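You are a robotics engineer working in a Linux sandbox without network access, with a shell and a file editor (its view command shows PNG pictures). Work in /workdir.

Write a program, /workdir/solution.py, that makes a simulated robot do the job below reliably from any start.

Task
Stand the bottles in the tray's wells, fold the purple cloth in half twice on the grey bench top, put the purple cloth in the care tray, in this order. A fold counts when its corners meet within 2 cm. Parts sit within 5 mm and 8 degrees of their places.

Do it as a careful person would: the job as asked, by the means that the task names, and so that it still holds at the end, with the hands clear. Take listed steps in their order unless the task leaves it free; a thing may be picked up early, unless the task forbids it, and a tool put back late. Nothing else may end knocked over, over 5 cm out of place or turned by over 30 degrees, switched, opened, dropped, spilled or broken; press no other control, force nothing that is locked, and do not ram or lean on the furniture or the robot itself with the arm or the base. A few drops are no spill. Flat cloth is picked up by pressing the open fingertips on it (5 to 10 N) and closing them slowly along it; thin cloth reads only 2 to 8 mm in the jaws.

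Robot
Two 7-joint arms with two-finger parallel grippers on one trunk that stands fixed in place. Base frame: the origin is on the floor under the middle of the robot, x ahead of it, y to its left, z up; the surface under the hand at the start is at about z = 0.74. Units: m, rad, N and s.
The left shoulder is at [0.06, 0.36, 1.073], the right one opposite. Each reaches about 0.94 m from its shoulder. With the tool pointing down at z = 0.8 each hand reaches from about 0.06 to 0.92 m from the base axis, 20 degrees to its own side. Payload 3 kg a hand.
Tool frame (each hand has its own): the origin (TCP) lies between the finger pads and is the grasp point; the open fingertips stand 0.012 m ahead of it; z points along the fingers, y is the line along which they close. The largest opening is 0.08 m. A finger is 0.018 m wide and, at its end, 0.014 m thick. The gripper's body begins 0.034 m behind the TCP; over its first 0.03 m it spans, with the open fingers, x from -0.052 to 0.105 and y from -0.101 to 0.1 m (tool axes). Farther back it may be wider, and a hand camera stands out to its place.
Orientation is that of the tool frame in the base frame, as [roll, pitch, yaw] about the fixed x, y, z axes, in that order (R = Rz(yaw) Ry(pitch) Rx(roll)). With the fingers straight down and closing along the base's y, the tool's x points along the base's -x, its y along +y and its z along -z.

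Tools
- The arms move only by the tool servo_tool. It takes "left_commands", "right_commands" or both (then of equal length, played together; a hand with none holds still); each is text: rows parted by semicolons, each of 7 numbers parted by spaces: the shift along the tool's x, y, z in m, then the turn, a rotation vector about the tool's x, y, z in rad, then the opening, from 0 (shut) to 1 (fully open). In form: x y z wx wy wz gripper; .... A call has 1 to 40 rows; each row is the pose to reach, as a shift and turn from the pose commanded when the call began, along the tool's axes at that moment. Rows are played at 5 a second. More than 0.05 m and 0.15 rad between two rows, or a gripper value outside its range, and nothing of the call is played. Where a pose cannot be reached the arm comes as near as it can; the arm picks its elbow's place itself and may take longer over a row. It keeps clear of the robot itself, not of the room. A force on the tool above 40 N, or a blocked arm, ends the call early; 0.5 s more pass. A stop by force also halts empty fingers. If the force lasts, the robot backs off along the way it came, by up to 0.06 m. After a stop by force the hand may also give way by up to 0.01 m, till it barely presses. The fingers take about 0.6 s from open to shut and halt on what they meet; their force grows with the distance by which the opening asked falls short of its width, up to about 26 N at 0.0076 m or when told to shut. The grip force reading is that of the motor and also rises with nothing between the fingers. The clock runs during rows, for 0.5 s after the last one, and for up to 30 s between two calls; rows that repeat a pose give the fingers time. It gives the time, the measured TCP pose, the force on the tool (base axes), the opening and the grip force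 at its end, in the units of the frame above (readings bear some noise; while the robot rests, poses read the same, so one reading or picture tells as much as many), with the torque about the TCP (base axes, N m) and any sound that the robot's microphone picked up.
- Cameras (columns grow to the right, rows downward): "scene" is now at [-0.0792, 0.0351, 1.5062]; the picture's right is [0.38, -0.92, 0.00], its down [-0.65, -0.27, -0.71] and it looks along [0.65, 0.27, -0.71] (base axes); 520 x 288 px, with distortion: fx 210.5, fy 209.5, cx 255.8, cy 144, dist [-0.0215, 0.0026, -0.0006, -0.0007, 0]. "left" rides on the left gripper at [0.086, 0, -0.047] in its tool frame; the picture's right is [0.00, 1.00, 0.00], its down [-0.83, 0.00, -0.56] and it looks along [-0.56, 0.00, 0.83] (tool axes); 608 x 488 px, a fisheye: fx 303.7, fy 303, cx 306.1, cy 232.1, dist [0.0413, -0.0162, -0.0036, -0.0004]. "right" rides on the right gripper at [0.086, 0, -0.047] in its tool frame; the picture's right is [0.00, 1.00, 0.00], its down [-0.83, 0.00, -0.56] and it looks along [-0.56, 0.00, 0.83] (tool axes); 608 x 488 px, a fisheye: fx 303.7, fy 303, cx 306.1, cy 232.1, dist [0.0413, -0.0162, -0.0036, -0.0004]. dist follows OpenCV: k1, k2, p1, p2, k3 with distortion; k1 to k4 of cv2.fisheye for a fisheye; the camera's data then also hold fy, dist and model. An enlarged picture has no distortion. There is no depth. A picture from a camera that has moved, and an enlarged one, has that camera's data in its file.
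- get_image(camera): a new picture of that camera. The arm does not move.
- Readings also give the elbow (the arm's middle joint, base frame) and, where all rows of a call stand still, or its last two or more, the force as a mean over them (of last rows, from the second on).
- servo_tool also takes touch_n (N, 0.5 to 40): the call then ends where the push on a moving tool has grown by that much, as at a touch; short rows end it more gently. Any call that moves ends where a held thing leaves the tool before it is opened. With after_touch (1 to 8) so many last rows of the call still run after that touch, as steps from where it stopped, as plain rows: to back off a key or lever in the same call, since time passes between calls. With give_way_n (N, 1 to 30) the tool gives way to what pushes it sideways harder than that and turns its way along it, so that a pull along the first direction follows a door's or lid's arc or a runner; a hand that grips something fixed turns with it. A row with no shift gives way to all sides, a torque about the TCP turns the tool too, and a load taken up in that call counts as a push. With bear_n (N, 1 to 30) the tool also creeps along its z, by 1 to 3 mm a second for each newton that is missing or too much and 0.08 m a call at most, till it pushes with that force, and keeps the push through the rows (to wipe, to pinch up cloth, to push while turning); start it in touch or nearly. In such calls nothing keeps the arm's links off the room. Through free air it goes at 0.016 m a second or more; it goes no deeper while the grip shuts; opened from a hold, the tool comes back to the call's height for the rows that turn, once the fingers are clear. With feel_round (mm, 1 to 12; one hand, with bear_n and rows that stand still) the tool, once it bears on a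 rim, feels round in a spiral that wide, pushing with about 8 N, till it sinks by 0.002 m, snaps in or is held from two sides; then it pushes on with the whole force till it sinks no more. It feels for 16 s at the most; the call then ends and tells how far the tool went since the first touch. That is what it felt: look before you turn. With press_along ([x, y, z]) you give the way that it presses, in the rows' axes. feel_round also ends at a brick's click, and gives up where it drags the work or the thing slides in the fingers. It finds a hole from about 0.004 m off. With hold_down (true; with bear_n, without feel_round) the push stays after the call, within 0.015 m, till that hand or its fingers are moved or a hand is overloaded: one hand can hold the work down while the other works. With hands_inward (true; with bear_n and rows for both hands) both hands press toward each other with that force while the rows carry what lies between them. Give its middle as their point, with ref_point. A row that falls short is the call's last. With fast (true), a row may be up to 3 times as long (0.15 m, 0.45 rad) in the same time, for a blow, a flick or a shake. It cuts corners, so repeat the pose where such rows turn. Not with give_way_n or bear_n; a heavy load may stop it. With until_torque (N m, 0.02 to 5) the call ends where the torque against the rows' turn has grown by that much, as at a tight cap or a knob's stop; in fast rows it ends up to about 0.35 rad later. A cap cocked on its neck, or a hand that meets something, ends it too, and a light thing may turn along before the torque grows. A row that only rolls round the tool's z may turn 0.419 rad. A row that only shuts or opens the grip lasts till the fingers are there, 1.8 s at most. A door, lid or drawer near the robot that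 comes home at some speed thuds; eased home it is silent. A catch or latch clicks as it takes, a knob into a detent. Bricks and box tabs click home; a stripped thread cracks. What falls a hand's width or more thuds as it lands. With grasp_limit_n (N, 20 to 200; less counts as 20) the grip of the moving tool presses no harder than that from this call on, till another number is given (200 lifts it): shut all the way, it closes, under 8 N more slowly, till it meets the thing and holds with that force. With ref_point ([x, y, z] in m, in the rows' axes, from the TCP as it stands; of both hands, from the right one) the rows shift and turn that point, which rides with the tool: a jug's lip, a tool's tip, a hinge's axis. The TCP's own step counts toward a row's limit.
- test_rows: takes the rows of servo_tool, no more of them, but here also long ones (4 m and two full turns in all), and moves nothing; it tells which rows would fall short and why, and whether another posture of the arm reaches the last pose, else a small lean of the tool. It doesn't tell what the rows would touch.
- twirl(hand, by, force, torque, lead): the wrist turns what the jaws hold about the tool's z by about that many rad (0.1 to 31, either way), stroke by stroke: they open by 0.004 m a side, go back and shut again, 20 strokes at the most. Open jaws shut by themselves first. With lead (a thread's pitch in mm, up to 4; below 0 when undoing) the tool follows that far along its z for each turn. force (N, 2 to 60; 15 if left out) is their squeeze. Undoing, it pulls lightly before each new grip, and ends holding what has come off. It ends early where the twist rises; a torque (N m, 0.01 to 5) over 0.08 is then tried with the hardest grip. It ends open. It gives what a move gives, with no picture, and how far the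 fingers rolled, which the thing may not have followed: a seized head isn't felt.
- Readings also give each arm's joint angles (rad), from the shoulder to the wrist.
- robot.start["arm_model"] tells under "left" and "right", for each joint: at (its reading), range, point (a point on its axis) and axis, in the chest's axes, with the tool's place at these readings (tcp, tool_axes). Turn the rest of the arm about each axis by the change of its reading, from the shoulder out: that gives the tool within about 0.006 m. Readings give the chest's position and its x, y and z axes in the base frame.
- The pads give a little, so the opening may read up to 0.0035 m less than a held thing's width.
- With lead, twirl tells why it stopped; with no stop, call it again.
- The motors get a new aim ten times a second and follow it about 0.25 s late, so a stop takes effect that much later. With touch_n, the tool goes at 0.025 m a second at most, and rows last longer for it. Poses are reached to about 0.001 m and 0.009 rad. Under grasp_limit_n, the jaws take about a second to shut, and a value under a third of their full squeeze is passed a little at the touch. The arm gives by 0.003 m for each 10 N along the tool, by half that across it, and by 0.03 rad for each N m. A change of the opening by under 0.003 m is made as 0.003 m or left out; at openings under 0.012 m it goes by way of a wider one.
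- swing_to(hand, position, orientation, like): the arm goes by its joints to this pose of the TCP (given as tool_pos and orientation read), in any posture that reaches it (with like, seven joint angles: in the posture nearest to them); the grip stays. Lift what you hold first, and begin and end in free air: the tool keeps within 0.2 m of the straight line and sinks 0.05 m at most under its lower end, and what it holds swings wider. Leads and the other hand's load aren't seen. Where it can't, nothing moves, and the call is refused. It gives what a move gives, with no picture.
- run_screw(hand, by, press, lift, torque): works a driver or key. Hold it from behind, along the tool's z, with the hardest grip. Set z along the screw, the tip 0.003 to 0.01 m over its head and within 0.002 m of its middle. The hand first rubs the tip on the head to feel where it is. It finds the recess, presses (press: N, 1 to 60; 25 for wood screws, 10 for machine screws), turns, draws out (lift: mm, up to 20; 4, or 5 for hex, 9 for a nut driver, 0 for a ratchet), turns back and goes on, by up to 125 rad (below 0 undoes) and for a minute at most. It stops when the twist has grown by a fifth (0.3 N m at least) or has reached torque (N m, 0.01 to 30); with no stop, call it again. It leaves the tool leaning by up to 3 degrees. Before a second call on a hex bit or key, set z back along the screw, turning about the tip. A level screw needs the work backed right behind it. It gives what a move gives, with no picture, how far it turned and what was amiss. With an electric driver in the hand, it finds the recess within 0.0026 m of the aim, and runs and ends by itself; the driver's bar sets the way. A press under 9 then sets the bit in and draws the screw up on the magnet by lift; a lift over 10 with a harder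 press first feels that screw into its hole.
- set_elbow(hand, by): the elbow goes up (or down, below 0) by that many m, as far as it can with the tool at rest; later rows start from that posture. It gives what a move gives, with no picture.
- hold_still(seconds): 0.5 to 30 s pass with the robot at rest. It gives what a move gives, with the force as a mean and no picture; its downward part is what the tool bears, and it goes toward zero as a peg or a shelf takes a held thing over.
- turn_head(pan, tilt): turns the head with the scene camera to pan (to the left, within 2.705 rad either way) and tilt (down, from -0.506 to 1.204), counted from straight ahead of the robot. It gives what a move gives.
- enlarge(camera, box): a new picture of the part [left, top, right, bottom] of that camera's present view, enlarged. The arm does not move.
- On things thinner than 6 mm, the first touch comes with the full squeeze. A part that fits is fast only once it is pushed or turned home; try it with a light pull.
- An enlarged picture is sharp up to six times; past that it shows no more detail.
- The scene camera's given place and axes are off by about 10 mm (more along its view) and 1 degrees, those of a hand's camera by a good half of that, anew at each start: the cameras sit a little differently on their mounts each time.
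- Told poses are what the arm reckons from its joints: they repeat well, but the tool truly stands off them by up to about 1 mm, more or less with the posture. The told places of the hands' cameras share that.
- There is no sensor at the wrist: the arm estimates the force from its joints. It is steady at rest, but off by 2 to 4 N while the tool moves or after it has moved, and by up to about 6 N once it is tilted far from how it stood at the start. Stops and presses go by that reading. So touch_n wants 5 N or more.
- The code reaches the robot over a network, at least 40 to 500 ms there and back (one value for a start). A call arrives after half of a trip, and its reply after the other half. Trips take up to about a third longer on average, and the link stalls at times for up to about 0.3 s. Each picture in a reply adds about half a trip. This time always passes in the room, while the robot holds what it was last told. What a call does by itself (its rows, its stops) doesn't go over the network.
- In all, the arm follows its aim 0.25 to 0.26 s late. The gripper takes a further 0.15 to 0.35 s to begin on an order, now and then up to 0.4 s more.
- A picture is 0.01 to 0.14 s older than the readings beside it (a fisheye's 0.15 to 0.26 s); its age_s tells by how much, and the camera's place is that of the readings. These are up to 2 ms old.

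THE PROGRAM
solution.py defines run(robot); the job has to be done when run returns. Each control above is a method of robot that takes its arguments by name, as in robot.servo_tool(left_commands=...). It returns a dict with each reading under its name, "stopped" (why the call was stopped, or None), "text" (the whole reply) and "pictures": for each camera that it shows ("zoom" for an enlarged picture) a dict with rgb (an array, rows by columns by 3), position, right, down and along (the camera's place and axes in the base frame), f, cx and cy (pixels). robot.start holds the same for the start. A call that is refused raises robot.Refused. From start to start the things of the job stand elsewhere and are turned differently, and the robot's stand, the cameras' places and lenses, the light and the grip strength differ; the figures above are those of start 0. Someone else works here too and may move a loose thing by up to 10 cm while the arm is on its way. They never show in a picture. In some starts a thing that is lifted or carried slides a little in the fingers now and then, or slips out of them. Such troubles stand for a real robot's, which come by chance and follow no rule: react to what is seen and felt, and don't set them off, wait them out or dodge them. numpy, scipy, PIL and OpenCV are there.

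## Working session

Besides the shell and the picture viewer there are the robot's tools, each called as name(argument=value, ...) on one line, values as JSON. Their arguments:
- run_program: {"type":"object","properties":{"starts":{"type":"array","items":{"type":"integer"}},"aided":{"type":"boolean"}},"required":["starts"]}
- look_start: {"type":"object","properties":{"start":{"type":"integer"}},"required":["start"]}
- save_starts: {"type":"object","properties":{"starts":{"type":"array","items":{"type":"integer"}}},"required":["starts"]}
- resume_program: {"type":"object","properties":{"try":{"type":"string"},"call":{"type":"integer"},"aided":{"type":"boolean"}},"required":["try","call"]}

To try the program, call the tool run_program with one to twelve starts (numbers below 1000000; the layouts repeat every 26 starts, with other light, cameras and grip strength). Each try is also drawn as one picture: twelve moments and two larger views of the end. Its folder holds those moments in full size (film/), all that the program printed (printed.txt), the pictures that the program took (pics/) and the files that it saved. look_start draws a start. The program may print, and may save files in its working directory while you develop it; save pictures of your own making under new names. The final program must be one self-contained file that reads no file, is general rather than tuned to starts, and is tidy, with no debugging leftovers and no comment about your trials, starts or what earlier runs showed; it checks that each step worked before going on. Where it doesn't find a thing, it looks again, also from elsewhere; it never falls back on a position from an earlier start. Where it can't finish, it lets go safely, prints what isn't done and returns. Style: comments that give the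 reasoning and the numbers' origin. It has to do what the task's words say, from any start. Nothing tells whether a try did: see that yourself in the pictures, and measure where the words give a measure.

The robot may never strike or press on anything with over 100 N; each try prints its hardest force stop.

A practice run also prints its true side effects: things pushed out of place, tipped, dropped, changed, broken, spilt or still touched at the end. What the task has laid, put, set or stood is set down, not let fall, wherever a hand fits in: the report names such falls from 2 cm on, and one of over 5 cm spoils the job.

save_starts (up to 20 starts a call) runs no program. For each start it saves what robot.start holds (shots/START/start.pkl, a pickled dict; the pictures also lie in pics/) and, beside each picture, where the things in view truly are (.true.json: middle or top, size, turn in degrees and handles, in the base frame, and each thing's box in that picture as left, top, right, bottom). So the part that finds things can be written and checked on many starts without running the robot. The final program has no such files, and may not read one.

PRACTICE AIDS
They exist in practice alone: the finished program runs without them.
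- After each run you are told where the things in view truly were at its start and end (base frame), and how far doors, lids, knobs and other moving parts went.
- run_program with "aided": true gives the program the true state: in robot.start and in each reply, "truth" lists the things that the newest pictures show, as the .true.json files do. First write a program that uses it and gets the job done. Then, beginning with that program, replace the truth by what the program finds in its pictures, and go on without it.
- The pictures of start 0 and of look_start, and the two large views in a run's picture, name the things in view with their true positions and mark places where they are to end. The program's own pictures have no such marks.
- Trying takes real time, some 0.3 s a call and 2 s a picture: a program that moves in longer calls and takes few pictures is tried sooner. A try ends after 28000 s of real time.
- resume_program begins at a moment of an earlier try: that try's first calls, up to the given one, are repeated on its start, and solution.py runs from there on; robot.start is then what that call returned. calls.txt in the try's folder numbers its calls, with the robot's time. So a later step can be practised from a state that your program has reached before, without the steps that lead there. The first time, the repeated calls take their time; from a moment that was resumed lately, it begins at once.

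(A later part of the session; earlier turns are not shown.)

```bash
cd /workdir && sed -n 960,1500p solution.py
```

```text
        this is no proof that one is seated, but it does tell if one has been taken away.
        """
        def place_of(pictures, bottle):
            in_well = well_floor(self.tray, bottle), UP
            looks_seated = stands_in_well(pictures, self.tray, bottle)
            if looks_seated and bottle in self.seated:
                return in_well
            place = spot_bottle(pictures, self.tray, bottle)
            if place is None:
                return in_well if looks_seated else None
            if length((place[0] - in_well[0])[:2]) > 0.04:
                self.seated.discard(bottle)
            return in_well if bottle in self.seated else place

        def spot(pictures):
            tray = spot_tray(pictures)
            if tray is None or length(tray[:2] - self.tray[:2]) > 0.015:
                self.find_tray()
            places = {bottle: place_of(pictures, bottle) for bottle in BOTTLES}
            return places if all(places.values()) else None

        places = self.search(spot)
        if places is None:
            self.find_tray()
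            raise Setback("a bottle is nowhere to be seen")
        self.bottles = places

    def inspect_bottle(self, bottle):
        """The true foot and axis of a bottle that has fallen or is on the tray, from two sides."""
        rig = self.rig
        foot, axis = self.bottles[bottle]
        hand = "left" if foot[1] > 0 else "right"
        rig.park(OTHER[hand])
        middle, pictures = foot + bottle.height / 2 * axis, []
        for turn in (-0.7, 0.7):
            pose = pose_to_view(middle, 0.26, bearing(middle - SHOULDER[hand]) + turn, 0.1)
            rig.move(hand, within_reach(hand, raised(pose, max(pose[2], CRUISE_Z))))
            pictures.append(rig.look_closely(hand, cube(middle, 0.08)))
        foot, axis, share = best_fit(pictures, bottle, [
            (foot, axis), (well_floor(self.tray, bottle), UP),
            locate_bottle(pictures, bottle, foot + bottle.shoulder * axis)[:2]])
        # Against the tray's dark wood, as little as 0.3 of a bottle's outline shows.
        if share < 0.25:
            raise Setback(f"the {bottle.name} can't be made out")
        return foot, axis

    def find_cloth(self):
        def spot(pictures):
            cells = WORKSPACE.xy[cloth_cells(pictures)]
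            # Even as a tight heap it covers more than a square of 7 cm.
            return cells.mean(0) if len(cells) * WORKSPACE.cell**2 > 0.07**2 else None

        place = self.search(spot)
        if place is None:
            raise Setback("the cloth is nowhere to be seen")
        return place

    def find_edge(self):
        """Find the bench's front edge, which the robot stands square to."""
        rig = self.rig
        self.overview()
        x, y = WORKSPACE.xy[:, 0, 0], WORKSPACE.xy[0, :, 1]
        rough = np.median(x[self.bare[:, np.abs(y) < 0.2].argmax(0)]) - WORKSPACE.cell
        rig.move_hands({"left": [pose_to_view(np.array([rough + 0.10, 0.05, BENCH_Z]), 0.36, 0.0, -0.4)],
                        "right": [PARK["right"]]})
        picture = rig.look_closely("left", cube(np.array([rough, 0.03, BENCH_Z]), [0.04, 0.2, 0]))
        along = np.linspace(-0.15, 0.2, 60)
        (edge,), share = fit_edges(
            lambda edge: [(picture, Edge(at_height(np.c_[0 * along + edge, along], BENCH_Z),
                                         np.array([-1.0, 0, 0]), "light"))],
            [rough], [0.02], (0.02, 0.005, 0.002))
        if share < 0.4:
            raise Setback("the bench's front edge can't be made out")
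        self.edge = edge

    def choose_lane(self):
        """Choose where along the front edge to fold, as near to the robot's middle as may be."""
        x, y = WORKSPACE.xy[:, 0, 0], WORKSPACE.xy[0, :, 1]
        # The flat cloth needs bare top, and the hands beside it need room for their cameras.
        free = self.bare[(x > self.edge + 0.02) & (x < self.edge + 0.33)].mean(0) > 0.96
        spare = ndimage.distance_transform_edt(free) * WORKSPACE.cell - CLOTH_SIDE / 2
        obstacles = self.obstacles(heap=None)
        for i in np.flatnonzero(spare > -0.05):
            spare[i] = min(spare[i], *(
                hand_clearance(pose, 0.04, obstacles) + 0.01 for by in (0.0, 0.15, 0.3)
                for pose in hand_poses(stance([self.edge + by, y[i]], LOW_Z, WIDEST)).values()))
        self.lane = y[(np.minimum(spare, 0.05) - 0.05 * np.abs(y)).argmax()]

    def obstacles(self, but=None, heap=0.06):
        """Points on the tops of what stands about. The cloth's heap is 5 to 7 cm high at its peak."""
        tray = Grid(-TRAY_HALF, TRAY_HALF + 0.001, 0.011).xy.reshape(-1, 2)
        solid = np.abs(tray - COMPARTMENT).max(1) > 0.10
        points = [at_height(on_tray(self.tray, tray[solid]), TRAY_RIM_Z)]
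        if heap:
            points.append(at_height(WORKSPACE.xy[::2, ::2][self.cloth[::2, ::2]], BENCH_Z + heap))
        for bottle, (foot, axis) in self.bottles.items():
            if bottle != but:
                ring = heading(np.arange(8) * np.pi / 4) @ square_to(axis)
                points += [foot + bottle.height * axis + bottle.CAP_RADIUS * ring]
                points += [foot + share * bottle.shoulder * axis + bottle.radius * ring
                           for share in np.linspace(0, 1, 5)]
        return np.concatenate(points)


# ------------------------------------------------------------------------------ the bottle step

FINGER_ROOM = 0.012         # what the open jaws leave on either side of a bottle
CAP_OPENING = 2 * (Bottle.CAP_RADIUS + FINGER_ROOM)
FOOT_CLEARANCE = 0.015      # a carried bottle just passes over leads and their plugs
STANDOFF = 0.07             # from this far back the camera sees a whole bottle


def poses_round(hand, point, lean, obstacles, strain=0.0):
    """The poses at a point with this lean that are in reach and clear, the best first."""
    ahead = bearing(point - SHOULDER[hand])
    choices = []
    for turn in SIDE[hand] * np.arange(-3.2, 1.5, 0.2):
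        pose = pose_at(point, point[2], ahead + turn, lean)
        near = (pose, backed_off(pose, STANDOFF), raised(pose, 0.96))
        if all(reach_left(hand, p, strain) > 0 for p in near):
            gap = min(hand_clearance(p, CAP_OPENING, obstacles)
                      for p in (pose, backed_off(pose, STANDOFF / 2)))
            if gap > 0.002:
                choices.append((min(gap, 0.015) - 0.002 * abs(wrap(pose[3])), pose))
    return ranked(choices)


def plan_carry(bench, hand, bottle, start, goal):
    """Poses to take a bottle by its cap and to set its foot on a goal, as upright as reach allows.

    A bottle is round, so the hand may turn on the way; only its lean has to stay.
    """
    obstacles = bench.obstacles(but=bottle)
    start, goal = start + bottle.grip_height * UP, goal + bottle.grip_height * UP
    for strain, lean in product((0.0, 0.008, 0.015), (0.0, 0.25, 0.45, -0.45, 0.65, -0.65, 0.9, -0.9)):
        takes = poses_round(hand, start, lean, obstacles, strain)
        puts = takes and poses_round(hand, goal, lean, obstacles)
        if puts:
            return takes[0], puts[0]
    return None


def relay_place(bench, bottle):
    """A clear spot for a bottle, which both hands reach without folding their arms tight."""
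    room = ndimage.distance_transform_edt(bench.bare & ~bench.cloth) * WORKSPACE.cell
    room = np.minimum(room, 0.06)
    away = {other: length(WORKSPACE.xy - foot[:2]) for other, (foot, _) in bench.bottles.items()}
    room = np.min([room] + [away[other] - 0.04 for other in BOTTLES if other != bottle], axis=0)
    near, far = np.sort([length(WORKSPACE.xy - SHOULDER[hand][:2]) for hand in HANDS], axis=0)
    score = room - np.maximum(far - 0.74, 0) - 0.5 * np.maximum(0.55 - near, 0) - 0.02 * away[bottle]
    return WORKSPACE.place(np.unravel_index(score.argmax(), score.shape))


def carrying_route(bench, hand, bottle, start, goal):
    """Poses that carry a bottle round what is in its way, as low as may be.

    Should it slip out of the fingers, it then drops a finger's width and stays upright.
    """
    obstacles = bench.obstacles(but=bottle)
    way = (goal - start)[:2]
    u = np.linspace(0, 1, 200)[:, None]
    choices = []
    for share, bulge in product((0.15, 0.5, 0.85), np.arange(-0.9, 0.91, 0.1)):
        curve = start + u * (goal - start)
        curve[:, :2] += 2 * u * (1 - u) * ((share - 0.5) * way + bulge * across(way))
        # Evenly spaced at one row each: 0.11 m or 0.5 rad a second.
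        rows = np.r_[0, np.cumsum(length(np.diff(curve, axis=0) * [45, 45, 0, 10, 0, 0]))]
        poses = curve[np.searchsorted(rows, np.linspace(0, rows[-1], int(rows[-1]) + 3)[:-1])]
        poses = np.vstack([poses, goal])
        near = length(poses[:, None, :2] - obstacles[:, :2]) < bottle.radius + 0.022
        tops = np.where(near, obstacles[:, 2], BENCH_Z).max(1)
        feet = (tops - 0.02 * np.abs(np.subtract.outer(*2 * [np.arange(len(tops))]))).max(1)
        poses[:, 2] = feet + FOOT_CLEARANCE + bottle.grip_height
        cost = ((feet - BENCH_Z + 0.01)**2 + 0.0003 * (1 - WORKSPACE.read(bench.bare, poses[:, :2]))).sum()
        over_bench = poses[:, 0].min() > min(bench.edge + 0.05, start[0] - 0.003, goal[0] - 0.003)
        in_reach = min(reach_left(hand, pose) for pose in poses) > min(reach_left(hand, start), 0)
        choices.append((cost + (not over_bench) + (not in_reach) * (1 + abs(bulge)), poses))
    poses = min(choices, key=lambda choice: choice[0])[1]
    for pose in poses:
        # The hand has to pass the other bottles, too.
        while hand_clearance(pose, 2 * Bottle.CAP_RADIUS, obstacles) < 0.006:
            pose[2] += 0.005
    poses[:, 2] = ndimage.maximum_filter1d(poses[:, 2], 2, origin=-1)
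    return poses


def holds_bottle(rig, hand, radius=Bottle.CAP_RADIUS):
    """Whether the jaws are shut on a round thing of this radius. Their pads give by 1.5 mm."""
    return abs(rig.width(hand) - 2 * radius + 0.0015) < 0.004


def let_go_of_bottle(rig, hand):
    rig.grip({hand: min(rig.width(hand) + 2 * FINGER_ROOM, FULL_OPENING)})
    rig.move(hand, backed_off(rig.aim[hand], STANDOFF), speed=0.15)


def grip_bottle(rig, hand, bottle, pose, radius=Bottle.CAP_RADIUS):
    rig.move(hand, pose, speed=0.15)
    rig.grip({hand: 0.0})
    if not holds_bottle(rig, hand, radius):
        let_go_of_bottle(rig, hand)
        raise Setback(f"the fingers missed the {bottle.name}")


def take_bottle(rig, hand, bottle, pose):
    """Come close, look again in case the bottle was moved meanwhile, and grip its cap."""
    rig.opening[hand] = CAP_OPENING
    rig.travel(hand, backed_off(pose, STANDOFF))
    floor, half = pose[2] - bottle.grip_height, bottle.height / 2
    for _ in range(3):
        picture = rig.look_closely(hand, cube(at_height(pose, floor + half), [0.035, 0.035, half + 0.01]))
        xy, share = fit_bottle(picture, bottle, pose[:2], floor)
        if share < 0.35:
            raise Setback(f"the {bottle.name} is not where it was seen")
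        miss, pose = length(xy - pose[:2]), np.r_[xy, pose[2:]]
        if miss < 0.004:
            break
        rig.move(hand, backed_off(pose, STANDOFF))
    grip_bottle(rig, hand, bottle, pose)


def held_bottle(rig, hand, bottle):
    """The held bottle's foot, by a close look. It may have slid down and swung in the fingers."""
    grip = rig.pose(hand)[:3]
    picture = rig.look_closely(hand, cube(grip - (bottle.grip_height - 0.04) * UP, [0.03, 0.03, 0.04]))
    guesses = [(grip - bottle.grip_height * UP, UP)]
    guesses += [(grip - (bottle.grip_height + 0.01) * axis, axis)
                for axis in unit(at_height(0.13 * heading(np.arange(6) * np.pi / 3), 1))]
    foot, _, share = best_fit([picture], bottle, guesses, held=True)
    # True fits have a share of 0.8 to 1; one that takes the wrong rim for the label's, 0.6 or so.
    return foot if share > 0.7 else guesses[0][0]


def carry_bottle(bench, hand, bottle, put):
    rig = bench.rig
    rig.move(hand, *carrying_route(bench, hand, bottle, rig.aim[hand], put))
    if not holds_bottle(rig, hand):
        raise Setback(f"the {bottle.name} slipped out of the fingers")


def set_on_bench(bench, hand, bottle, put):
    carry_bottle(bench, hand, bottle, put)
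    bench.rig.touch_down(hand, put[2] - 0.003)
    let_go_of_bottle(bench.rig, hand)


def set_in_well(bench, bottle, put):
    """Line the held bottle up with its well by sight, and lower it. Returns whether it went in."""
    rig = bench.rig
    carry_bottle(bench, "left", bottle, put)
    # Seen by the same camera from the same place, well and bottle share their errors.
    tray, share = fit_tray(bench.tray, rig.look_closely("left", tray_box(bench.tray)))
    middle = on_tray(tray if share > 0.4 else bench.tray, bottle.well)
    for nudge in ([0, 0], *(1.2 * WELL_PLAY * heading(np.arange(5) * 0.8 * np.pi))):
        foot = held_bottle(rig, "left", bottle)
        over = shifted(rig.pose("left"), middle + nudge - foot[:2])
        rig.move("left", over, speed=0.15)
        rig.settle("left", over)
        seated = over[2] - (foot[2] - TRAY_FLOOR_Z)
        rig.touch_down("left", seated - 0.004)
        if not holds_bottle(rig, "left"):
            raise Setback(f"the {bottle.name} slipped out of the fingers")
        # The well is 25 mm deep, so a bottle that has met the rim is that much too high.
        if rig.pose("left")[2] < seated + 0.012:
            let_go_of_bottle(rig, "left")
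            bench.seated.add(bottle)
            return True
        rig.move("left", over, speed=0.15)
    return False


def righting_route(take, put):
    """Lift a fallen bottle over the tray's rim, swing it round to its new place, and tip it up."""
    high = max(take[2] + 0.06, put[2] + 0.015)
    return [raised(take, high), pose_at(put, high, put[3], take[4]), raised(put, high),
            shifted(put, [0, 0, 0.012])]


def way_out(put):
    """Back off a bottle that was stood up sideways, rise, and point the fingers down again."""
    back = backed_off(put, STANDOFF)
    return [back, raised(back, CRUISE_Z), pose_at(put, 1.0, put[3])]


def plan_righting(bench, bottle, foot, axis):
    """A hand, its poses and its hold's radius, to stand a fallen bottle on a clear spot by its cap.

    Where the cap can't be got at, the bottle is taken by its body and only laid there. Gives
    None if there is no room for that either.
    """
    rig, place = bench.rig, relay_place(bench, bottle)
    # A hand that leans so far may meet the bench top itself. Brushing the cloth does no harm.
    obstacles = np.vstack([bench.obstacles(but=bottle, heap=0.02),
                           at_height(WORKSPACE.xy[::4, ::4].reshape(-1, 2), BENCH_Z)])
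    fallen = np.arccos(axis[2])
    for along, radius, leans, turn, z in (
            (bottle.grip_height, bottle.CAP_RADIUS, (0.25, 0.0, 0.55), fallen, bottle.grip_height),
            *((share * bottle.shoulder, bottle.radius, (0.0, -0.3, 0.3), 0.0, bottle.radius + 0.004)
              for share in (0.5, 0.85, 0.15))):
        hold = foot + along * axis
        hold[2] = max(hold[2], ground(bench.tray, hold[:2]) + FINGERTIP + 0.005)
        choices = []
        # The camera is beyond the cap's end or over the foot; the fingers lean toward the foot.
        for hand, beyond, lean, turns in product(HANDS, (1, -1), leans, (-1, 0, 1)):
            lean = min(lean, fallen)
            take = pose_at(hold, hold[2], bearing(-beyond * axis) + 2 * np.pi * turns, beyond * lean)
            reach = min(reach_left(hand, pose, 0.008) for pose in (take, backed_off(take, STANDOFF)))
            if reach > 0 and hand_clearance(take, 2 * (radius + FINGER_ROOM), obstacles) > 0:
                for put in poses_round(hand, at_height(place, BENCH_Z + z), beyond * (lean - turn),
                                       obstacles)[::2]:
                    # The wrist has most to spare with the fingers pointing away from the shoulder.
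                    outward = tool_axes(put)[:2, 2] @ unit(place - SHOULDER[hand][:2])
                    choices.append((3 * lean + beyond + outward - abs(put[3] - take[3]) / 3,
                                    (hand, take, put)))
        for hand, take, put in ranked(choices)[:20]:
            if rig.can_follow(hand, [*rig.way_to(hand, backed_off(take, STANDOFF)), take,
                                     *righting_route(take, put), *way_out(put)]):
                return hand, take, put, radius
    return None


def roll_clear(bench, bottle, foot, axis):
    """Roll a fallen bottle under the shut fingertips, away from what hems it in."""
    rig, obstacles = bench.rig, bench.obstacles(but=bottle, heap=0.02)
    crest = foot + bottle.LABEL_FROM * axis + (bottle.radius + FINGERTIP) * UP
    way = max(np.outer([1, -1], np.cross(UP, axis)),
              key=lambda way: length(crest + 0.03 * way - obstacles).min())
    for hand in HANDS:
        for pose in poses_round(hand, crest - 0.005 * way + 0.005 * UP, 0.0, obstacles, 0.008)[:1]:
            rig.opening[hand] = 0.0
            rig.travel(hand, pose)
            slide(rig, {hand: shifted(pose, 0.035 * way)})
            return
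    raise Setback(f"no hand can get at the fallen {bottle.name}")


def right_bottle(bench, bottle, foot, axis):
    """Stand a fallen bottle up again on the bench."""
    rig = bench.rig
    rig.park(*HANDS)
    plan = plan_righting(bench, bottle, foot, axis)
    if plan is None:
        roll_clear(bench, bottle, foot, axis)
        return
    hand, take, put, radius = plan
    rig.opening[hand] = 2 * (radius + FINGER_ROOM)
    rig.travel(hand, backed_off(take, STANDOFF))
    grip_bottle(rig, hand, bottle, take, radius)
    rig.move(hand, *righting_route(take, put), speed=0.15)
    rig.touch_down(hand, put[2] - 0.005)
    let_go_of_bottle(rig, hand)
    rig.move(hand, *way_out(put)[1:])


def move_bottle(bench, bottle, foot):
    """Take a standing bottle into its well, or else to where the left hand reaches it easily."""
    rig = bench.rig
    plan = plan_carry(bench, "left", bottle, foot, well_floor(bench.tray, bottle))
    if plan is not None and abs(plan[0][4]) < 0.3 and reach_left("left", plan[0]) > 0:
        rig.park("right")
        take_bottle(rig, "left", bottle, plan[0])
        taken = rig.aim["left"]
        if not set_in_well(bench, bottle, plan[1]):
            set_on_bench(bench, "left", bottle, taken)
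            bench.find_tray()
            raise Setback(f"the {bottle.name} would not go into its well")
        return
    relay = at_height(relay_place(bench, bottle), BENCH_Z)
    plans = {hand: plan_carry(bench, hand, bottle, foot, relay) for hand in HANDS}
    able = [hand for hand in HANDS if plans[hand] is not None]
    if not able:
        raise Setback(f"no hand can get at the {bottle.name}")
    hand = min(able, key=lambda hand: abs(plans[hand][0][4]) - reach_left(hand, plans[hand][0]))
    rig.park(OTHER[hand])
    take_bottle(rig, hand, bottle, plans[hand][0])
    set_on_bench(bench, hand, bottle, plans[hand][1])


class Bottles:
    """The bottle step. Every move starts from a fresh look over the bench."""

    def __init__(self, bench):
        self.bench = bench
        self.goes = dict.fromkeys(BOTTLES, 0)

    def advance(self):
        """Look, and take the next bottle a stage on. Returns True once all stand in their wells."""
        bench = self.bench
        bench.find_bottles()
        left_over = [bottle for bottle in BOTTLES if bottle not in bench.seated]
        if not left_over:
            return True
        # One that has fallen or given trouble waits: the others may be in the hand's way.
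        bottle = min(left_over, key=lambda bottle: self.goes[bottle] // 2 - bench.bottles[bottle][1][2])
        foot, axis = bench.bottles[bottle]
        self.goes[bottle] += 1
        if axis[2] < 0.5 or past_tray(bench.tray, foot[:2]) < 0.02 or self.goes[bottle] > 2:
            foot, axis = bench.inspect_bottle(bottle)
        if axis[2] < 0.985:
            right_bottle(bench, bottle, foot, axis)
        elif length(foot - well_floor(bench.tray, bottle)) < 0.008:
            bench.seated.add(bottle)
        else:
            move_bottle(bench, bottle, foot)
        return False


# ------------------------------------------------------------------------------ the cloth's outline

CLOTH_SIDE = 0.29           # measured from corner to corner on the cloth lying flat

# A point of the outline, and how likely it is one of the cloth's own four corners.
Tip = namedtuple("Tip", "index xy trust")


def enclosed(polygon):
    """A polygon's area; below zero if it runs clockwise."""
    return (across(polygon) * np.roll(polygon, -1, 0)).sum() / 2


def cloth_mask(picture, grid, z):
    """The cells of a level grid that show cloth, and those that the picture shows at all."""
    points = at_height(grid.xy, z)
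    seen = picture.sees(points)
    return ndimage.binary_opening(seen & (purple(picture, picture.project(points)) > 0.5)), seen


class Outline:
    """The cloth seen from above: points 1 mm apart, anticlockwise round it."""

    def __init__(self, picture, middle, z):
        grid = Grid(middle - 0.30, middle + 0.30, 0.001)
        mask, seen = cloth_mask(picture, grid, z)
        mask = ndimage.binary_fill_holes(largest_patch(mask))
        self.area = mask.sum() * grid.cell**2
        if self.area < 0.05 * CLOTH_SIDE**2:
            raise Setback("the cloth is not where it was seen")
        self.grid, self.picture = grid, picture
        self.depth = ndimage.distance_transform_edt(mask) * grid.cell
        self.whole = not (ndimage.binary_dilation(mask, iterations=3) & ~seen).any()
        self.middle = grid.xy[mask].mean(0)
        contour = max(cv2.findContours(mask.astype(np.uint8), cv2.RETR_EXTERNAL,
                                       cv2.CHAIN_APPROX_NONE)[0], key=len)[:, 0, ::-1]
        points = ndimage.gaussian_filter1d(grid.place(contour), 1.5, axis=0, mode="wrap")
        if enclosed(points) < 0:
            points = points[::-1]
        steps = np.cumsum(length(points - np.roll(points, 1, 0)))
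        even = np.arange(0, steps[-1], 0.001)
        self.points = np.stack([np.interp(even, steps, axis, period=steps[-1])
                                for axis in points.T], 1)

    def deepest(self, xy, within):
        """The place near xy that lies farthest inside the outline."""
        depth = np.where(length(self.grid.xy - xy) <= within, self.depth, -1)
        return self.grid.place(np.unravel_index(depth.argmax(), depth.shape))

    def angles(self, first, last):
        """At each point, the inner angle between the stretches so many mm before and after it."""
        before, after = (np.roll(self.points, sign * last, 0) - np.roll(self.points, sign * first, 0)
                         for sign in (1, -1))
        return (bearing(before) - bearing(after)) % (2 * np.pi)

    def tips(self):
        """The outline's points. A true corner is square both near its tip and farther off."""
        bend = self.angles(0, 16)
        sharpest = (bend == ndimage.minimum_filter1d(bend, 41, mode="wrap")) & (bend < 2.7)
        # Blur rounds off the last 5 mm of a corner.
        misfit = ((self.angles(5, 18) - 1.6) / 0.28)**2 + ((self.angles(5, 38) - 1.57) / 0.30)**2
        return [Tip(i, self.points[i], 0.1 + 0.7 * np.exp(-misfit[i] / 2))
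                for i in np.flatnonzero(sharpest)]

    def is_hem(self, first, second):
        """Whether the outline runs from one corner to the next as a whole, straight hem."""
        count = (second.index - first.index) % len(self.points)
        chord = second.xy - first.xy
        aside = (np.roll(self.points, -first.index, 0)[:count] - first.xy) @ across(unit(chord))
        return (min(first.trust, second.trust) > 0.25 and abs(length(chord) - CLOTH_SIDE + 0.008) < 0.019
                and np.abs(aside).max(initial=0) < 0.02)

    def near_hem(self):
        """The left and right corner of a whole hem that faces the robot, or None."""
        for left, right in permutations(self.tips(), 2):
            if abs(turn_of(left.xy, right.xy)) < 0.5 and self.is_hem(left, right):
                return np.array([left.xy, right.xy])
        return None

    def near_corners(self):
        """The left and right end of a side that faces the robot squarely.

        They are taken from the sides that meet there, as the very corners may droop.
        """
        x, y = self.points[self.points[:, 0] < self.points[:, 0].min() + 0.03].T
        return np.array([[np.median(x[np.argsort(np.abs(y - end + inward))[:30]]), end]
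                         for end, inward in ((y.max(), 0.03), (y.min(), -0.03))])

    def quad(self):
        """The four points of the outline that span the most area, anticlockwise."""
        hull = cv2.convexHull(self.points.astype(np.float32))[:, 0].astype(float)
        best = (0.0, None)
        for a in hull:
            # With a and c as a diagonal, the other two lie farthest from it on either side.
            aside = across(hull - a) @ (hull - a).T
            c = np.ptp(aside, axis=1).argmax()
            if np.ptp(aside[c]) > best[0]:
                best = (np.ptp(aside[c]), [a, hull[aside[c].argmin()], hull[c], hull[aside[c].argmax()]])
        return np.array(best[1])

    def corners_from(self, direction):
        """The quad's corners, anticlockwise from the one that lies most in this direction."""
        quad = self.quad()
        return np.roll(quad, -(unit(quad - quad.mean(0)) @ heading(direction)).argmax(), 0)

    def is_folded(self, times, leeway):
        """Whether this is the outline of the cloth halved once or twice, with its corners together.

        Rolled creases and blur add 6 mm to a neat fold's outline. Layers that are out of line
        add about half as much as their corners are apart, and a second fold adds to the first.
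        An outline that is too small has a pleat or a rolled hem in it.
        """
        short, long = sorted(cv2.minAreaRect(self.points.astype(np.float32))[1])
        extra = np.array([short - CLOTH_SIDE / 2, long - CLOTH_SIDE / times]) - 0.006
        return (-0.005 - leeway < extra.min() and extra.max() < 0.022 and self.area > 0.86 * short * long
                and extra[times - 1] < 0.0025 + 0.003 * times + leeway)


def turn_of(left, right):
    """How far the line between two places is turned from lying straight across the robot's front."""
    return wrap(bearing(left - right) - np.pi / 2)


# ------------------------------------------------------------------------------ handling cloth

NARROWEST, WIDEST = 0.118, 0.25     # spans: the hands all but touch; a whole hem between them
LOW_Z = BENCH_Z + 0.024             # the tips pass 1 cm over cloth that lies on the bench
HANG_Z = 1.10                       # a cloth held near a corner hangs clear of the bench
OVERHANG = 0.015                    # this much cloth stands out level past the edge; 0.025 droops
EDGE_TILT = 0.6                     # tilted so far, the lower finger gets under the overhang
ANY_YAW = np.arange(-4, 4, 0.4)
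PINCH_OPENING = 0.028               # so narrow a pinch takes the top layer only
```

```bash
cd /workdir && sed -n 1500,2095p solution.py
```

```text
def stance(xy, z, span, turn=0.0, tilt=0.0):
    """Both hands side by side about a middle. With a tilt, the fingers point away from the robot."""
    return np.array([xy[0], xy[1], z, span, turn, tilt])


def hand_poses(stance):
    """The hands' poses in a stance: cameras outward, jaws closing across the line between them."""
    z, span, turn, tilt = stance[2:]
    # Close together, or one behind the other, the wrists have to lean apart to clear each other.
    lean = np.clip(0.2 + 0.1 * abs(turn) - 2.0 * (span - 0.12), 0.0, 0.3)
    out = span / 2 * across(heading(turn))
    return {hand: np.array([*(stance[:2] + SIDE[hand] * out), z, turn - SIDE[hand] * np.pi / 2,
                            lean, SIDE[hand] * tilt]) for hand in HANDS}


def stance_on(left, right, z, tilt=0.0):
    return stance((left + right) / 2, z, length(left - right), turn_of(left, right), tilt)


def present_stance(rig):
    left, right = (rig.aim[hand] for hand in HANDS)
    return stance_on(left[:2], right[:2], (left[2] + right[2]) / 2, left[5])


def through(*stances):
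    return {hand: [hand_poses(s)[hand] for s in stances] for hand in HANDS}


def take_stance(rig, goal):
    """Bring both hands into a stance: turn them while they are well apart, then close in."""
    apart = raised(goal, CRUISE_Z + 0.03) + [0, 0, 0, 0.12, 0, 0]
    routes = through(apart, raised(goal, max(goal[2], 0.86)), goal)
    rig.move_hands({hand: [raised(rig.aim[hand], max(rig.aim[hand][2], CRUISE_Z))] + routes[hand]
                    for hand in HANDS})


def holds_cloth(rig, hand):
    """Empty jaws shut to 0.0002 or less; one layer keeps them 0.0009 apart."""
    return rig.width(hand) > 0.0006


def press(rig, *hands):
    """Lower the fingertips, hand by hand, till they bear on the cloth under them."""
    for hand in hands:
        pose = rig.aim[hand]
        rig.play({hand: [(raised(pose, z), rig.opening[hand])
                         for z in np.arange(pose[2], BENCH_Z + 0.0104, -0.0015)]}, touch_n=5)


def pinch(rig, *hands):
    """Press the open fingertips on the cloth and close them slowly along it."""
    empty = hands
    for opening in (PINCH_OPENING, 0.04):
        rig.grip({hand: opening for hand in empty})
        press(rig, *empty)
        rig.play({hand: [(rig.aim[hand], share * opening)
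                         for share in np.r_[1, np.linspace(1, 0, 8), 0]] for hand in empty}, bear_n=7)
        rig.grip({hand: 0.0 for hand in empty})
        empty = [hand for hand in hands if not holds_cloth(rig, hand)]
        if not empty:
            return
        rig.move_hands({hand: [raised(rig.aim[hand], LOW_Z)] for hand in empty})
    if len(empty) == len(hands):
        raise Setback("the fingers got no cloth")


def slide(rig, goals):
    """Press on the cloth and slide it over the bench, which is smoother than the pads."""
    press(rig, *goals)
    tracks = rig.legs({hand: [raised(goal, rig.aim[hand][2])] for hand, goal in goals.items()},
                      speed=0.09, turn=0.11)
    rig.play({hand: [(rig.aim[hand], rig.opening[hand])] + track + track[-1:]
              for hand, track in tracks.items()}, bear_n=4)
    rig.move_hands({hand: [shifted(rig.aim[hand], 0.047 * UP)] for hand in goals}, speed=0.12)


def let_go_of_cloth(rig, *hands):
    rig.grip({hand: 0.04 for hand in hands})
    rig.move_hands({hand: [shifted(rig.aim[hand], [0, 0, 0.08])] for hand in hands}, speed=0.12)


def room_for(poses, opening, obstacles):
    """The least that any of these (hand, pose) has to spare, in reach or in clearance."""
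    return min(min(reach_left(hand, pose) - 0.01, hand_clearance(pose, opening, obstacles))
               for hand, pose in poses)


def roomiest_hand(bench, at, to, turn, yaws, opening):
    """A hand with room to go from one place to another, turning on its way, and its two poses."""
    obstacles = bench.obstacles(heap=None)

    def poses(yaw):
        return [pose_at(at + u * (to - at), BENCH_Z + 0.014, yaw + u * turn) for u in (0, 0.5, 1)]

    def merit(choice):
        hand, yaw = choice
        room = room_for([(hand, pose) for pose in poses(yaw)], opening, obstacles)
        # The left hand is the one that is over the cloth already.
        return min(room, 0.015) - 0.001 * abs(yaw + turn / 2) - 0.002 * (hand == "right"), room

    hand, yaw = max(product(HANDS, yaws), key=merit)
    return (hand, *poses(yaw)[::2]) if merit((hand, yaw))[1] > 0 else None


def shove(bench, at, to, turn, closing=None):
    """Slide and turn the cloth with one wide-open hand, its jaws along a given bearing or any."""
    rig = bench.rig
    yaws = ANY_YAW if closing is None else closing + np.pi * np.arange(-2.5, 3)
    plan = roomiest_hand(bench, at, to, turn, yaws, FULL_OPENING)
    if plan is None:
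        raise Setback("there is no room for a hand on the cloth")
    hand, start, goal = plan
    rig.park(OTHER[hand])
    rig.opening[hand] = FULL_OPENING
    rig.travel(hand, raised(start, LOW_Z + 0.004))
    slide(rig, {hand: goal})


def fetch(bench, outline):
    """Lift the cloth out of the tray, or out of a tight spot, and lay it on the clear strip."""
    rig, lane = bench.rig, np.array([bench.edge + 0.16, bench.lane])
    places = [outline.deepest(outline.middle + by * unit(lane - outline.middle), 0.02)
              for by in (0.0, 0.03, 0.06, 0.09)]
    plan = next(filter(None, (roomiest_hand(bench, at, at, 0.0, ANY_YAW, 0.04) for at in places)), None)
    if plan is None:
        raise Setback("no hand can get at the cloth")
    hand, start, _ = plan
    rig.park(OTHER[hand])
    rig.opening[hand] = PINCH_OPENING
    rig.travel(hand, raised(start, LOW_Z + 0.012))
    pinch(rig, hand)
    rig.move(hand, within_reach(hand, raised(start, HANG_Z)), pose_at(lane - [0.04, 0], HANG_Z),
             pose_at(lane - [0.04, 0], 0.96), pose_at(lane + [0.08, 0], LOW_Z + 0.02), speed=0.16)
    let_go_of_cloth(rig, hand)


def take_overhang(bench, ready):
    """Take cloth that overhangs the bench's edge by its two faces, which leaves it unmarked.

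    From these poses over the cloth the hands tilt. The lower finger goes down in front of the
    cloth, in under it and up to the edge; it stays there while the upper one shuts on it.
    """
    rig = bench.rig
    poses = {hand: np.r_[pose[:5], SIDE[hand] * EDGE_TILT] for hand, pose in ready.items()}
    closing = np.array([np.cos(EDGE_TILT), 0, np.sin(EDGE_TILT)])

    def lower_tip_at(pose, ahead, up, opening=FULL_OPENING):
        tips = [bench.edge + ahead, pose[1], BENCH_Z + up] + opening / 2 * closing
        return np.r_[tips - FINGERTIP * tool_axes(pose)[:, 2], pose[3:]]

    def along(*places):
        return {hand: [lower_tip_at(pose, *place) for place in places] for hand, pose in poses.items()}

    def withdraw():
        rig.move_hands({hand: [shifted(rig.aim[hand], [0.01, 0, 0.05]), pose]
                        for hand, pose in ready.items()}, speed=0.12)

    for hand, pose in ready.items():
        rig.swing(hand, pose_at([0.45, pose[1] + 0.12 * SIDE[hand]], 0.98, pose[3]), ELBOW_OUT)
    rig.opening.update({hand: FULL_OPENING for hand in poses})
    rig.move_hands({hand: [pose] for hand, pose in ready.items()})
    try:
        rig.move_hands(along((-0.034, 0.02)), speed=0.16)
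        rig.move_hands(along((-0.034, -0.028), (-0.003, -0.028), (-0.002, 0.004)), speed=0.06)
    except Setback:
        withdraw()
        raise
    # The jaws lag behind their order by about a row more than the arm does.
    openings = np.r_[np.linspace(FULL_OPENING, 0, 11), 0, 0]
    stopped = rig.play({hand: [(lower_tip_at(pose, -0.002, 0.004, before), opening)
                               for before, opening in zip(openings, openings[1:])]
                        for hand, pose in poses.items()})
    rig.grip({hand: 0.0 for hand in poses})
    if stopped or not all(holds_cloth(rig, hand) for hand in poses):
        rig.grip({hand: 0.015 for hand in poses})
        rig.move_hands(along((-0.03, 0.005, 0.015)), speed=0.1)
        withdraw()
        raise Setback("the fingers missed the overhanging cloth")
    rig.move_hands({hand: [shifted(rig.aim[hand], [0, 0, 0.02])] for hand in poses}, speed=0.1)


def stretch(rig):
    """Part the hands till the cloth between them is taut. Returns a span just short of that."""
    goal = present_stance(rig)
    goal[3] = WIDEST
    rig.play(rig.legs(through(goal), speed=0.05), touch_n=5)
    return max(present_stance(rig)[3] - 0.006, NARROWEST)


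def draw(bench, span):
    """Hang the held cloth in front of the bench and draw it on over the edge, like a tablecloth.

    The edge strokes out its folds, and the corners that hung lowest come to lie nearest.
    """
    def ahead(by, z):
        return stance([bench.edge + by, bench.lane], z, span)

    bench.rig.move_hands(through(ahead(-0.04, HANG_Z - 0.02)))
    bench.rig.move_hands(through(ahead(-0.04, 0.93), ahead(0.10, 0.80), ahead(0.30, LOW_Z + 0.004)),
                         speed=0.16)


# ------------------------------------------------------------------------------ spreading

PINCH_INSET = 0.042         # a pinch on a hem leaves a lasting kink; 3 cm inside both hems, none


def pinch_choices(bench, outline):
    """Stances for pinching two of the outline's tips, likeliest to open the cloth first.

    Held by two neighbouring corners it hangs flat. Held anywhere else it still comes out
    wider, with corners showing for the next go.
    """
    tips = [tip for tip in outline.tips() if tip.xy[0] > bench.edge - 0.01]
    inside = {tip.index: outline.deepest(tip.xy, PINCH_INSET) for tip in tips}
    choices = []
    for left, right in permutations(tips, 2):
        choice = stance_on(inside[left.index], inside[right.index], LOW_Z + 0.004)
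        if abs(choice[4]) <= np.pi / 2:
            apart = length(left.xy - right.xy)
            neighbours = (1.5 if outline.is_hem(left, right) or outline.is_hem(right, left) else
                          0.2 if apart > CLOTH_SIDE + 0.02 else 1.0)
            merit = ((left.trust * right.trust * neighbours + 0.2 * min(apart, CLOTH_SIDE))
                     * (0.02 + ramp(choice[3], NARROWEST - 0.04, NARROWEST - 0.01)))
            choice[3] = max(choice[3], NARROWEST)
            choices.append((merit, choice))
    return ranked(choices)


def plan_spreading(bench, outline, shoved):
    """The move that best opens the cloth out, or first brings it within both hands' reach."""
    obstacles = bench.obstacles(heap=None)
    choices = pinch_choices(bench, outline)
    able = [room_for(hand_poses(raised(choice, BENCH_Z + 0.014)).items(), PINCH_OPENING, obstacles)
            > 0.004 and min(pose[0] for pose in hand_poses(choice).values()) > bench.edge + 0.025
            for choice in choices]
    overhangs = outline.points[:, 0].min() < bench.edge + 0.002
    if any(able) and (shoved or able[0] and not overhangs):
        return spread, choices[able.index(True)]
    at = outline.deepest(outline.middle, 0.05)
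    to, turn = ((at + [0.08, 0], 0.0) if overhangs else
                (np.array([bench.edge + 0.19, bench.lane]), -choices[0][4] if choices else 0.0))
    if shoved and not overhangs or roomiest_hand(bench, at, to, turn, ANY_YAW, FULL_OPENING) is None:
        return fetch, outline
    return shove, at, to, turn


def spread(bench, choice):
    """Pinch the cloth in two places, hang it out between the hands and draw it onto the bench."""
    rig = bench.rig
    rig.opening.update({hand: PINCH_OPENING for hand in HANDS})
    take_stance(rig, choice)
    pinch(rig, *HANDS)
    hanging = stance([bench.edge + 0.12, bench.lane], HANG_Z, min(choice[3], WIDEST - 0.02))
    lifted = raised(choice, 0.95)
    rig.move_hands(through(*(lifted + u * (hanging - lifted) for u in np.linspace(0, 1, 4))))
    rig.raise_elbows(*HANDS)
    draw(bench, stretch(rig))
    let_go_of_cloth(rig, *HANDS)


# ------------------------------------------------------------------------------ folding

APEX_Z = BENCH_Z + 0.143    # half of the cloth hangs from the hands; a crease does not roll later
GRIP_INSET = 0.021          # from a corner along its hem, so that the whole pad is on cloth


def lies_ready(corners, x, lane, slack=0.005):
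    return np.abs(corners[:, 0] - x).max() < slack and abs(corners[:, 1].mean() - lane) < 0.02


def pull_hem_to_edge(bench, hem):
    """Pull the flat cloth by its near corners till they overhang. Pushed, it would pleat."""
    inward = -across(unit(hem[0] - hem[1]))
    start = stance_on(*(hem + 0.045 * inward), LOW_Z)
    start[3] -= 0.05
    bench.rig.opening.update({hand: 0.0 for hand in HANDS})
    take_stance(bench.rig, start)
    slide(bench.rig, hand_poses(stance([bench.edge - OVERHANG + 0.045, bench.lane], LOW_Z, start[3])))


def take_corners(bench, corners):
    """Take two overhanging corners. Returns how far the cloth reaches into each hand's jaws."""
    spare = np.clip(np.ptp(corners[:, 1]) - NARROWEST, 0, 2 * GRIP_INSET)
    inset = min(0.7 * spare, GRIP_INSET)        # on a narrow end, the left one gets the more
    span = max(np.ptp(corners[:, 1]) - spare, NARROWEST)
    ready = stance([bench.edge + 0.08, corners[0, 1] - inset - span / 2], 0.85, span)
    take_overhang(bench, hand_poses(ready))
    return bench.edge + 0.002 - corners[:, 0]


def see_corner(rig, hand, expected, direction):
    """The lying cloth's corner on a hand's side: its farthest point in a diagonal direction.

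    Low down the fingers may hide it; then it is taken to be where it was last seen.
    """
    grid = Grid(expected - 0.05, expected + 0.05, 0.001)
    picture = rig.look_closely(hand, cube(at_height(expected, BENCH_Z), [0.055, 0.055, 0.005]))
    mask, seen = cloth_mask(picture, grid, BENCH_Z + 0.002)
    places = grid.xy[mask]
    if len(places) > 200:
        corner = places[np.argsort(places @ direction)[-6:]].mean(0)
        if np.abs(corner - expected).max() < 0.045 and grid.read(seen, corner + 0.004 * direction):
            return corner
    return expected


def lay_over(bench, targets, flaps, insets):
    """Carry the held corners over the cloth and lay them on the two opposite ones.

    Each hand's camera sees its target on the way, just before the end and once more before
    letting go, since the lower layer creeps as the fold rolls over it. Returns how far apart
    the targets were.
    """
    rig = bench.rig
    start = present_stance(rig)
    way = np.sign(targets[0, 0] - start[0])

    def landing():
        places = targets - np.c_[way * flaps, insets * [1, -1]]
        goal = stance_on(*places, LOW_Z)
        goal[3] = start[3]
        return goal

    def look():
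        if not all(holds_cloth(rig, hand) for hand in HANDS):
            raise Setback("the cloth slipped out of the fingers")
        return np.array([see_corner(rig, hand, target, np.array([way, SIDE[hand]]))
                         for hand, target in zip(HANDS, targets)])

    def part_way(share, z):
        return raised(start + share * (landing() - start), z)

    apex, rising = APEX_Z, [part_way(0.22, 0.83)]
    for _ in range(3):
        rig.move_hands(through(*rising, part_way(0.5, apex)), speed=0.12)
        targets = look()
        rig.move_hands(through(part_way(0.75, 0.83), part_way(0.94, 0.785)), speed=0.1)
        targets = look()
        rig.move_hands(through(landing()), speed=0.05)
        before, targets = targets, look()
        creep = way * (targets - before)[:, 0]
        if creep.max() < 0.005:
            break
        # The upper layer was too short and dragged the lower: peel it back and lift more of it.
        apex, rising = apex + 0.7 * creep.max(), [part_way(0.8, 0.83)]
    let_go_of_cloth(rig, *HANDS)
    return length(before[0] - before[1])


def fold_sheet(bench, hem):
    """Hang the cloth by this hem, draw it flat, and fold it back toward the robot.

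    Returns by how much the lower hem was short: a corner tucked in there is hidden afterwards.
    """
    rig = bench.rig
    flaps = take_corners(bench, hem)
    rig.move_hands(through(stance([bench.edge + 0.10, bench.lane], HANG_Z - 0.03, present_stance(rig)[3])))
    draw(bench, stretch(rig))
    near = present_stance(rig)[0] - CLOTH_SIDE + flaps
    targets = np.c_[near, bench.lane + CLOTH_SIDE / 2 * np.array([1, -1])]
    # Let go low, the flap that stood in the jaws falls on ahead: its length and 6 mm more.
    return CLOTH_SIDE - lay_over(bench, targets, flaps + 0.006, np.full(2, GRIP_INSET))


def fold_strip(bench, corners):
    """Fold the strip's overhanging end onto its far end. Corners run from the near left one."""
    flaps = take_corners(bench, corners[:2])
    held = np.array([bench.rig.aim[hand][1] for hand in HANDS])
    # This end is laid 3 mm too far: going into the tray, the upper layers slip back by 6.
    lay_over(bench, corners[:1:-1], flaps + 0.001, np.abs(corners[:2, 1] - held))


# ------------------------------------------------------------------------------ stowing

CORNER_OVERHANG = 0.022     # a corner is narrow, so it may stand out farther than a hem


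def plan_stowing(bench, flap):
    """Poses that trail the hanging quarter into the compartment along one of its diagonals.

    It is best laid the same face up and with the fingers tilted as they took it: bent any
    other way, the clamped layers shift on each other. The hand leads away from the bottles.
    """
    middle, obstacles = on_tray(bench.tray, COMPARTMENT), bench.obstacles(heap=None)
    half = 0.108                # of the quarter's diagonal
    choices = []
    for diagonal, face, turns, (tilt, height), lean in product(
            ([1, -1], [-1, -1]), (1, -1), (-1, 0), ((0.45, 0.044), (0.3, 0.032), (0.0, 0.03)),
            (0.0, 0.25, -0.25)):
        way = unit(on_tray(bench.tray, diagonal) - bench.tray[:2])
        yaw = bearing(way) % (2 * np.pi) + face * np.pi / 2 + turns * 2 * np.pi
        end = half - flap - 0.4 * height
        # The lowest corner touches down with the hand under way, so that it can't tuck under.
        poses = [np.r_[at_height(middle + along * way, TRAY_FLOOR_Z + up), yaw, lean, face * share * tilt]
                 for along, up, share in ((-half - 0.005, 2 * half + 0.005, 0.0),
                                          (end - 0.02, height + 0.016, 1.0), (end, height, 1.0))]
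        reach = min(reach_left("left", pose) for pose in (raised(poses[0], 1.07), *poses))
        gap = min(hand_clearance(pose, 0.03, obstacles) for pose in poses)
        liking = face + tilt - 2 * abs(lean) - 0.05 * abs(yaw)
        choices.append((min(reach - 0.005, gap - 0.002, 0) + 0.001 * liking, poses))
    return ranked(choices)[0]


def stow(bench, corner):
    """Carry the folded cloth by its four corners, so that they can't part, into the tray."""
    rig = bench.rig
    route = plan_stowing(bench, bench.edge + 0.002 - corner[0])
    ready = pose_at([bench.edge + 0.08, corner[1]], 0.85, -np.pi / 2)
    take_overhang(bench, {"left": ready})
    rig.move("left", raised(ready, 0.97), speed=0.12)
    # At this height the hanging cloth passes over the bottles.
    rig.move("left", raised(rig.aim["left"], 1.07), raised(route[0], 1.07), speed=0.16)
    if not holds_cloth(rig, "left"):
        raise Setback("the cloth slipped out of the fingers")
    rig.move("left", *route, speed=0.09)
    let_go_of_cloth(rig, "left")


# ------------------------------------------------------------------------------ the cloth step

class Cloth:
    """How far the cloth has got. Every move starts from a fresh look at it."""

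    def __init__(self, bench):
        self.bench = bench
        self.place = None
        self.folds = 0
        self.loose = 0.0            # once folded: the bearing from its middle to its corners
        self.tucked = 0.0           # once folded: how much of the lower hem was missing
        self.last = None            # the move that was last begun
        self.spreads = 0            # how often it has been spread without coming open
        self.leeway = 0.0           # a doubtful fold is done over, but less readily each time

    def view(self):
        """The whole outline from straight above, after a wider search if it has been moved."""
        rig, z = self.bench.rig, ground(self.bench.tray, self.place) + 0.003
        for distance in (0.36 if self.folds else 0.44, 0.48, 0.52):
            pose = within_reach("left", pose_to_view(at_height(self.place, z), distance, 0.0, -0.26))
            rig.move_hands({hand: [raised(rig.aim[hand], max(rig.aim[hand][2], CRUISE_Z)), goal]
                            for hand, goal in zip(HANDS, (pose, PARK["right"]))})
            rig.unwind(*HANDS)
            rig.raise_elbows(*HANDS)
            picture = rig.look_closely("left", cube(at_height(self.place, z), [0.24, 0.24, 0]))
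            try:
                outline = Outline(picture, self.place, z)
            except Setback:
                self.place = self.bench.find_cloth()
                continue
            self.place = (outline.points.min(0) + outline.points.max(0)) / 2
            if outline.whole:
                return outline
        raise Setback("the cloth can't be seen whole")

    def advance(self):
        """Look, and make the next move. Returns True once the cloth lies folded in the tray."""
        bench = self.bench
        if self.place is None:
            self.place = bench.find_cloth()
            bench.choose_lane()
        outline = self.view()
        if self.folds and (self.tucked > 0.012 + 3 * self.leeway
                           or not outline.is_folded(self.folds, self.leeway)):
            self.folds, self.leeway = 0, min(self.leeway + 0.001, 0.003)
        beyond = past_compartment(bench.tray, outline.points)
        if self.folds == 2 and beyond.max() < 0.003:
            return True
        if np.mean(beyond < 0) > 0.15:
            self.folds = 0
            self.make(fetch, outline)
        else:
            (self.open_out, self.halve_strip, self.put_away)[self.folds](outline)
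        return False

    def make(self, move, *how):
        """Make a move that leaves the cloth on the clear strip."""
        self.last, self.place = move, np.array([self.bench.edge + 0.15, self.bench.lane])
        return move(self.bench, *how)

    def open_out(self, outline):
        bench = self.bench
        hem, ends = outline.near_hem(), outline.near_corners()
        if (self.last is pull_hem_to_edge and lies_ready(ends, bench.edge - OVERHANG, bench.lane, 0.01)
                and np.ptp(ends[:, 1]) > CLOTH_SIDE - 0.03):
            self.tucked = self.make(fold_sheet, ends)
            self.folds, self.loose = 1, np.pi
        elif (hem is not None and hem[:, 0].min() > bench.edge + 0.002 and not outline.is_folded(1, 0.02)
              and self.last not in (fold_sheet, fold_strip)):
            self.spreads = 0
            self.make(pull_hem_to_edge, hem)
        elif self.spreads >= 5 and outline.area < CLOTH_SIDE**2 / 2:
            # Corners that were pinched together nest, and are pinched together again and again.
            # Hung from its middle, the cloth falls apart into a fresh heap.
            self.spreads = 0
            self.make(fetch, outline)
        else:
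            self.make(*plan_spreading(bench, outline, self.last is shove))
            self.spreads += self.last is spread

    def halve_strip(self, outline):
        """Turn the strip till its loose side is on the left and one end overhangs; fold it."""
        bench = self.bench
        corners = outline.corners_from(self.loose + 1.1)
        along = unit(corners[2:].mean(0) - corners[:2].mean(0))
        if along[0] > 0.98:
            corners[:2] = outline.near_corners()
        x, y = bench.edge - OVERHANG, bench.lane
        if lies_ready(corners[:2], x, y):
            self.make(fold_strip, corners)
            self.folds, self.loose = 2, np.pi / 4
            return
        turn = -turn_of(*corners[:2]) if along[0] > 0.98 else -bearing(along)
        # Swung round too near the edge, its corners would sweep over it and droop.
        inside, beyond = (CLOTH_SIDE / 2, 0.03) if abs(turn) > 0.3 else (0.09, 0.0)
        self.make(shove, corners[:2].mean(0) + inside * along, np.array([x + inside + beyond, y]),
                  turn, bearing(along))
        self.loose = np.pi / 2

    def put_away(self, outline):
        """Turn the quarter till its four corners overhang, pointing at the robot; stow it."""
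        bench = self.bench
        corners = outline.corners_from(self.loose)
        along = unit(corners[2] - corners[0])
        x, y = bench.edge - CORNER_OVERHANG, bench.lane
        if lies_ready(corners[:1], x, y) and abs(bearing(along)) < 0.1:
            bench.find_tray()
            self.folds = 0          # if it drops on the way, it is folded afresh
            self.make(stow, corners[0])
            self.folds, self.place = 2, on_tray(bench.tray, COMPARTMENT)
            bench.find_tray()       # in case it was moved meanwhile
            return
        beyond = 0.02 if abs(bearing(along)) > 0.3 else 0.0
        self.make(shove, corners[0] + 0.095 * along, np.array([x + 0.095 + beyond, y]),
                  -bearing(along), bearing(across(along)))
        self.loose = np.pi


# ------------------------------------------------------------------------------ the job

def let_go_safely(bench):
    """After a setback: set down what a hand still holds, and lift both hands clear."""
    rig = bench.rig
    shut = [hand for hand in HANDS if rig.opening[hand] == 0]
    for hand in shut:
        if rig.width(hand) > 0.015:     # no wad of this cloth is so thick
            rig.touch_down(hand, LOW_Z)
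            let_go_of_bottle(rig, hand)
    if any(holds_cloth(rig, hand) and rig.opening[hand] == 0 for hand in shut):
        # It may hang in front of the bench, so it is drawn back on before it is let go.
        middle = np.mean([rig.aim[hand][:2] for hand in shut], axis=0)
        back = np.array([bench.edge + 0.26, bench.lane]) - middle
        rig.move_hands({hand: [raised(shifted(rig.aim[hand], 0.6 * back), max(rig.aim[hand][2], 0.82)),
                               np.r_[rig.aim[hand][:2] + back, LOW_Z + 0.02, rig.aim[hand][3:5], 0]]
                        for hand in shut}, speed=0.16)
    rig.grip({hand: CAP_OPENING for hand in HANDS})
    # Hands that are close together also part, or the arms might block each other.
    apart = 0.05 * (length(rig.aim["left"][:2] - rig.aim["right"][:2]) < 0.2)
    for hand in HANDS:
        with suppress(Setback):
            above = raised(rig.aim[hand], max(rig.aim[hand][2], 1.0))
            rig.move(hand, shifted(above, [0, SIDE[hand] * apart]))
    # An arm may have wound itself into a posture with no way on, so both start afresh.
    for hand in HANDS:
        with suppress(rig.robot.Refused):
            rig.swing(hand, PARK[hand], ELBOW_UP)


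def persist(bench, move, goes):
    """Repeat a move till it reports its step done, or fails time after time. Returns whether done."""
    failures = 0
    for _ in range(goes):
        try:
            if move():
                return True
            failures = 0
        except (Setback, bench.rig.robot.Refused) as setback:
            print("Setback:", setback)
            with suppress(Setback, bench.rig.robot.Refused):
                let_go_safely(bench)
            failures += 1
            if failures == 8:
                break
    return False


def run(robot):
    bench = Bench(Rig(robot))
    steps = [("finding the tray and the bench's edge", bench.survey, 3),
             ("standing the bottles in the wells", Bottles(bench).advance, 40),
             ("folding the cloth twice and putting it in the tray", Cloth(bench).advance, 80)]
    while steps and persist(bench, *steps[0][1:]):
        steps.pop(0)
    with suppress(Setback, robot.Refused):
        bench.rig.park(*HANDS)
    print("Not done: " + "; ".join(name for name, _, _ in steps) if steps else "Done.")
```

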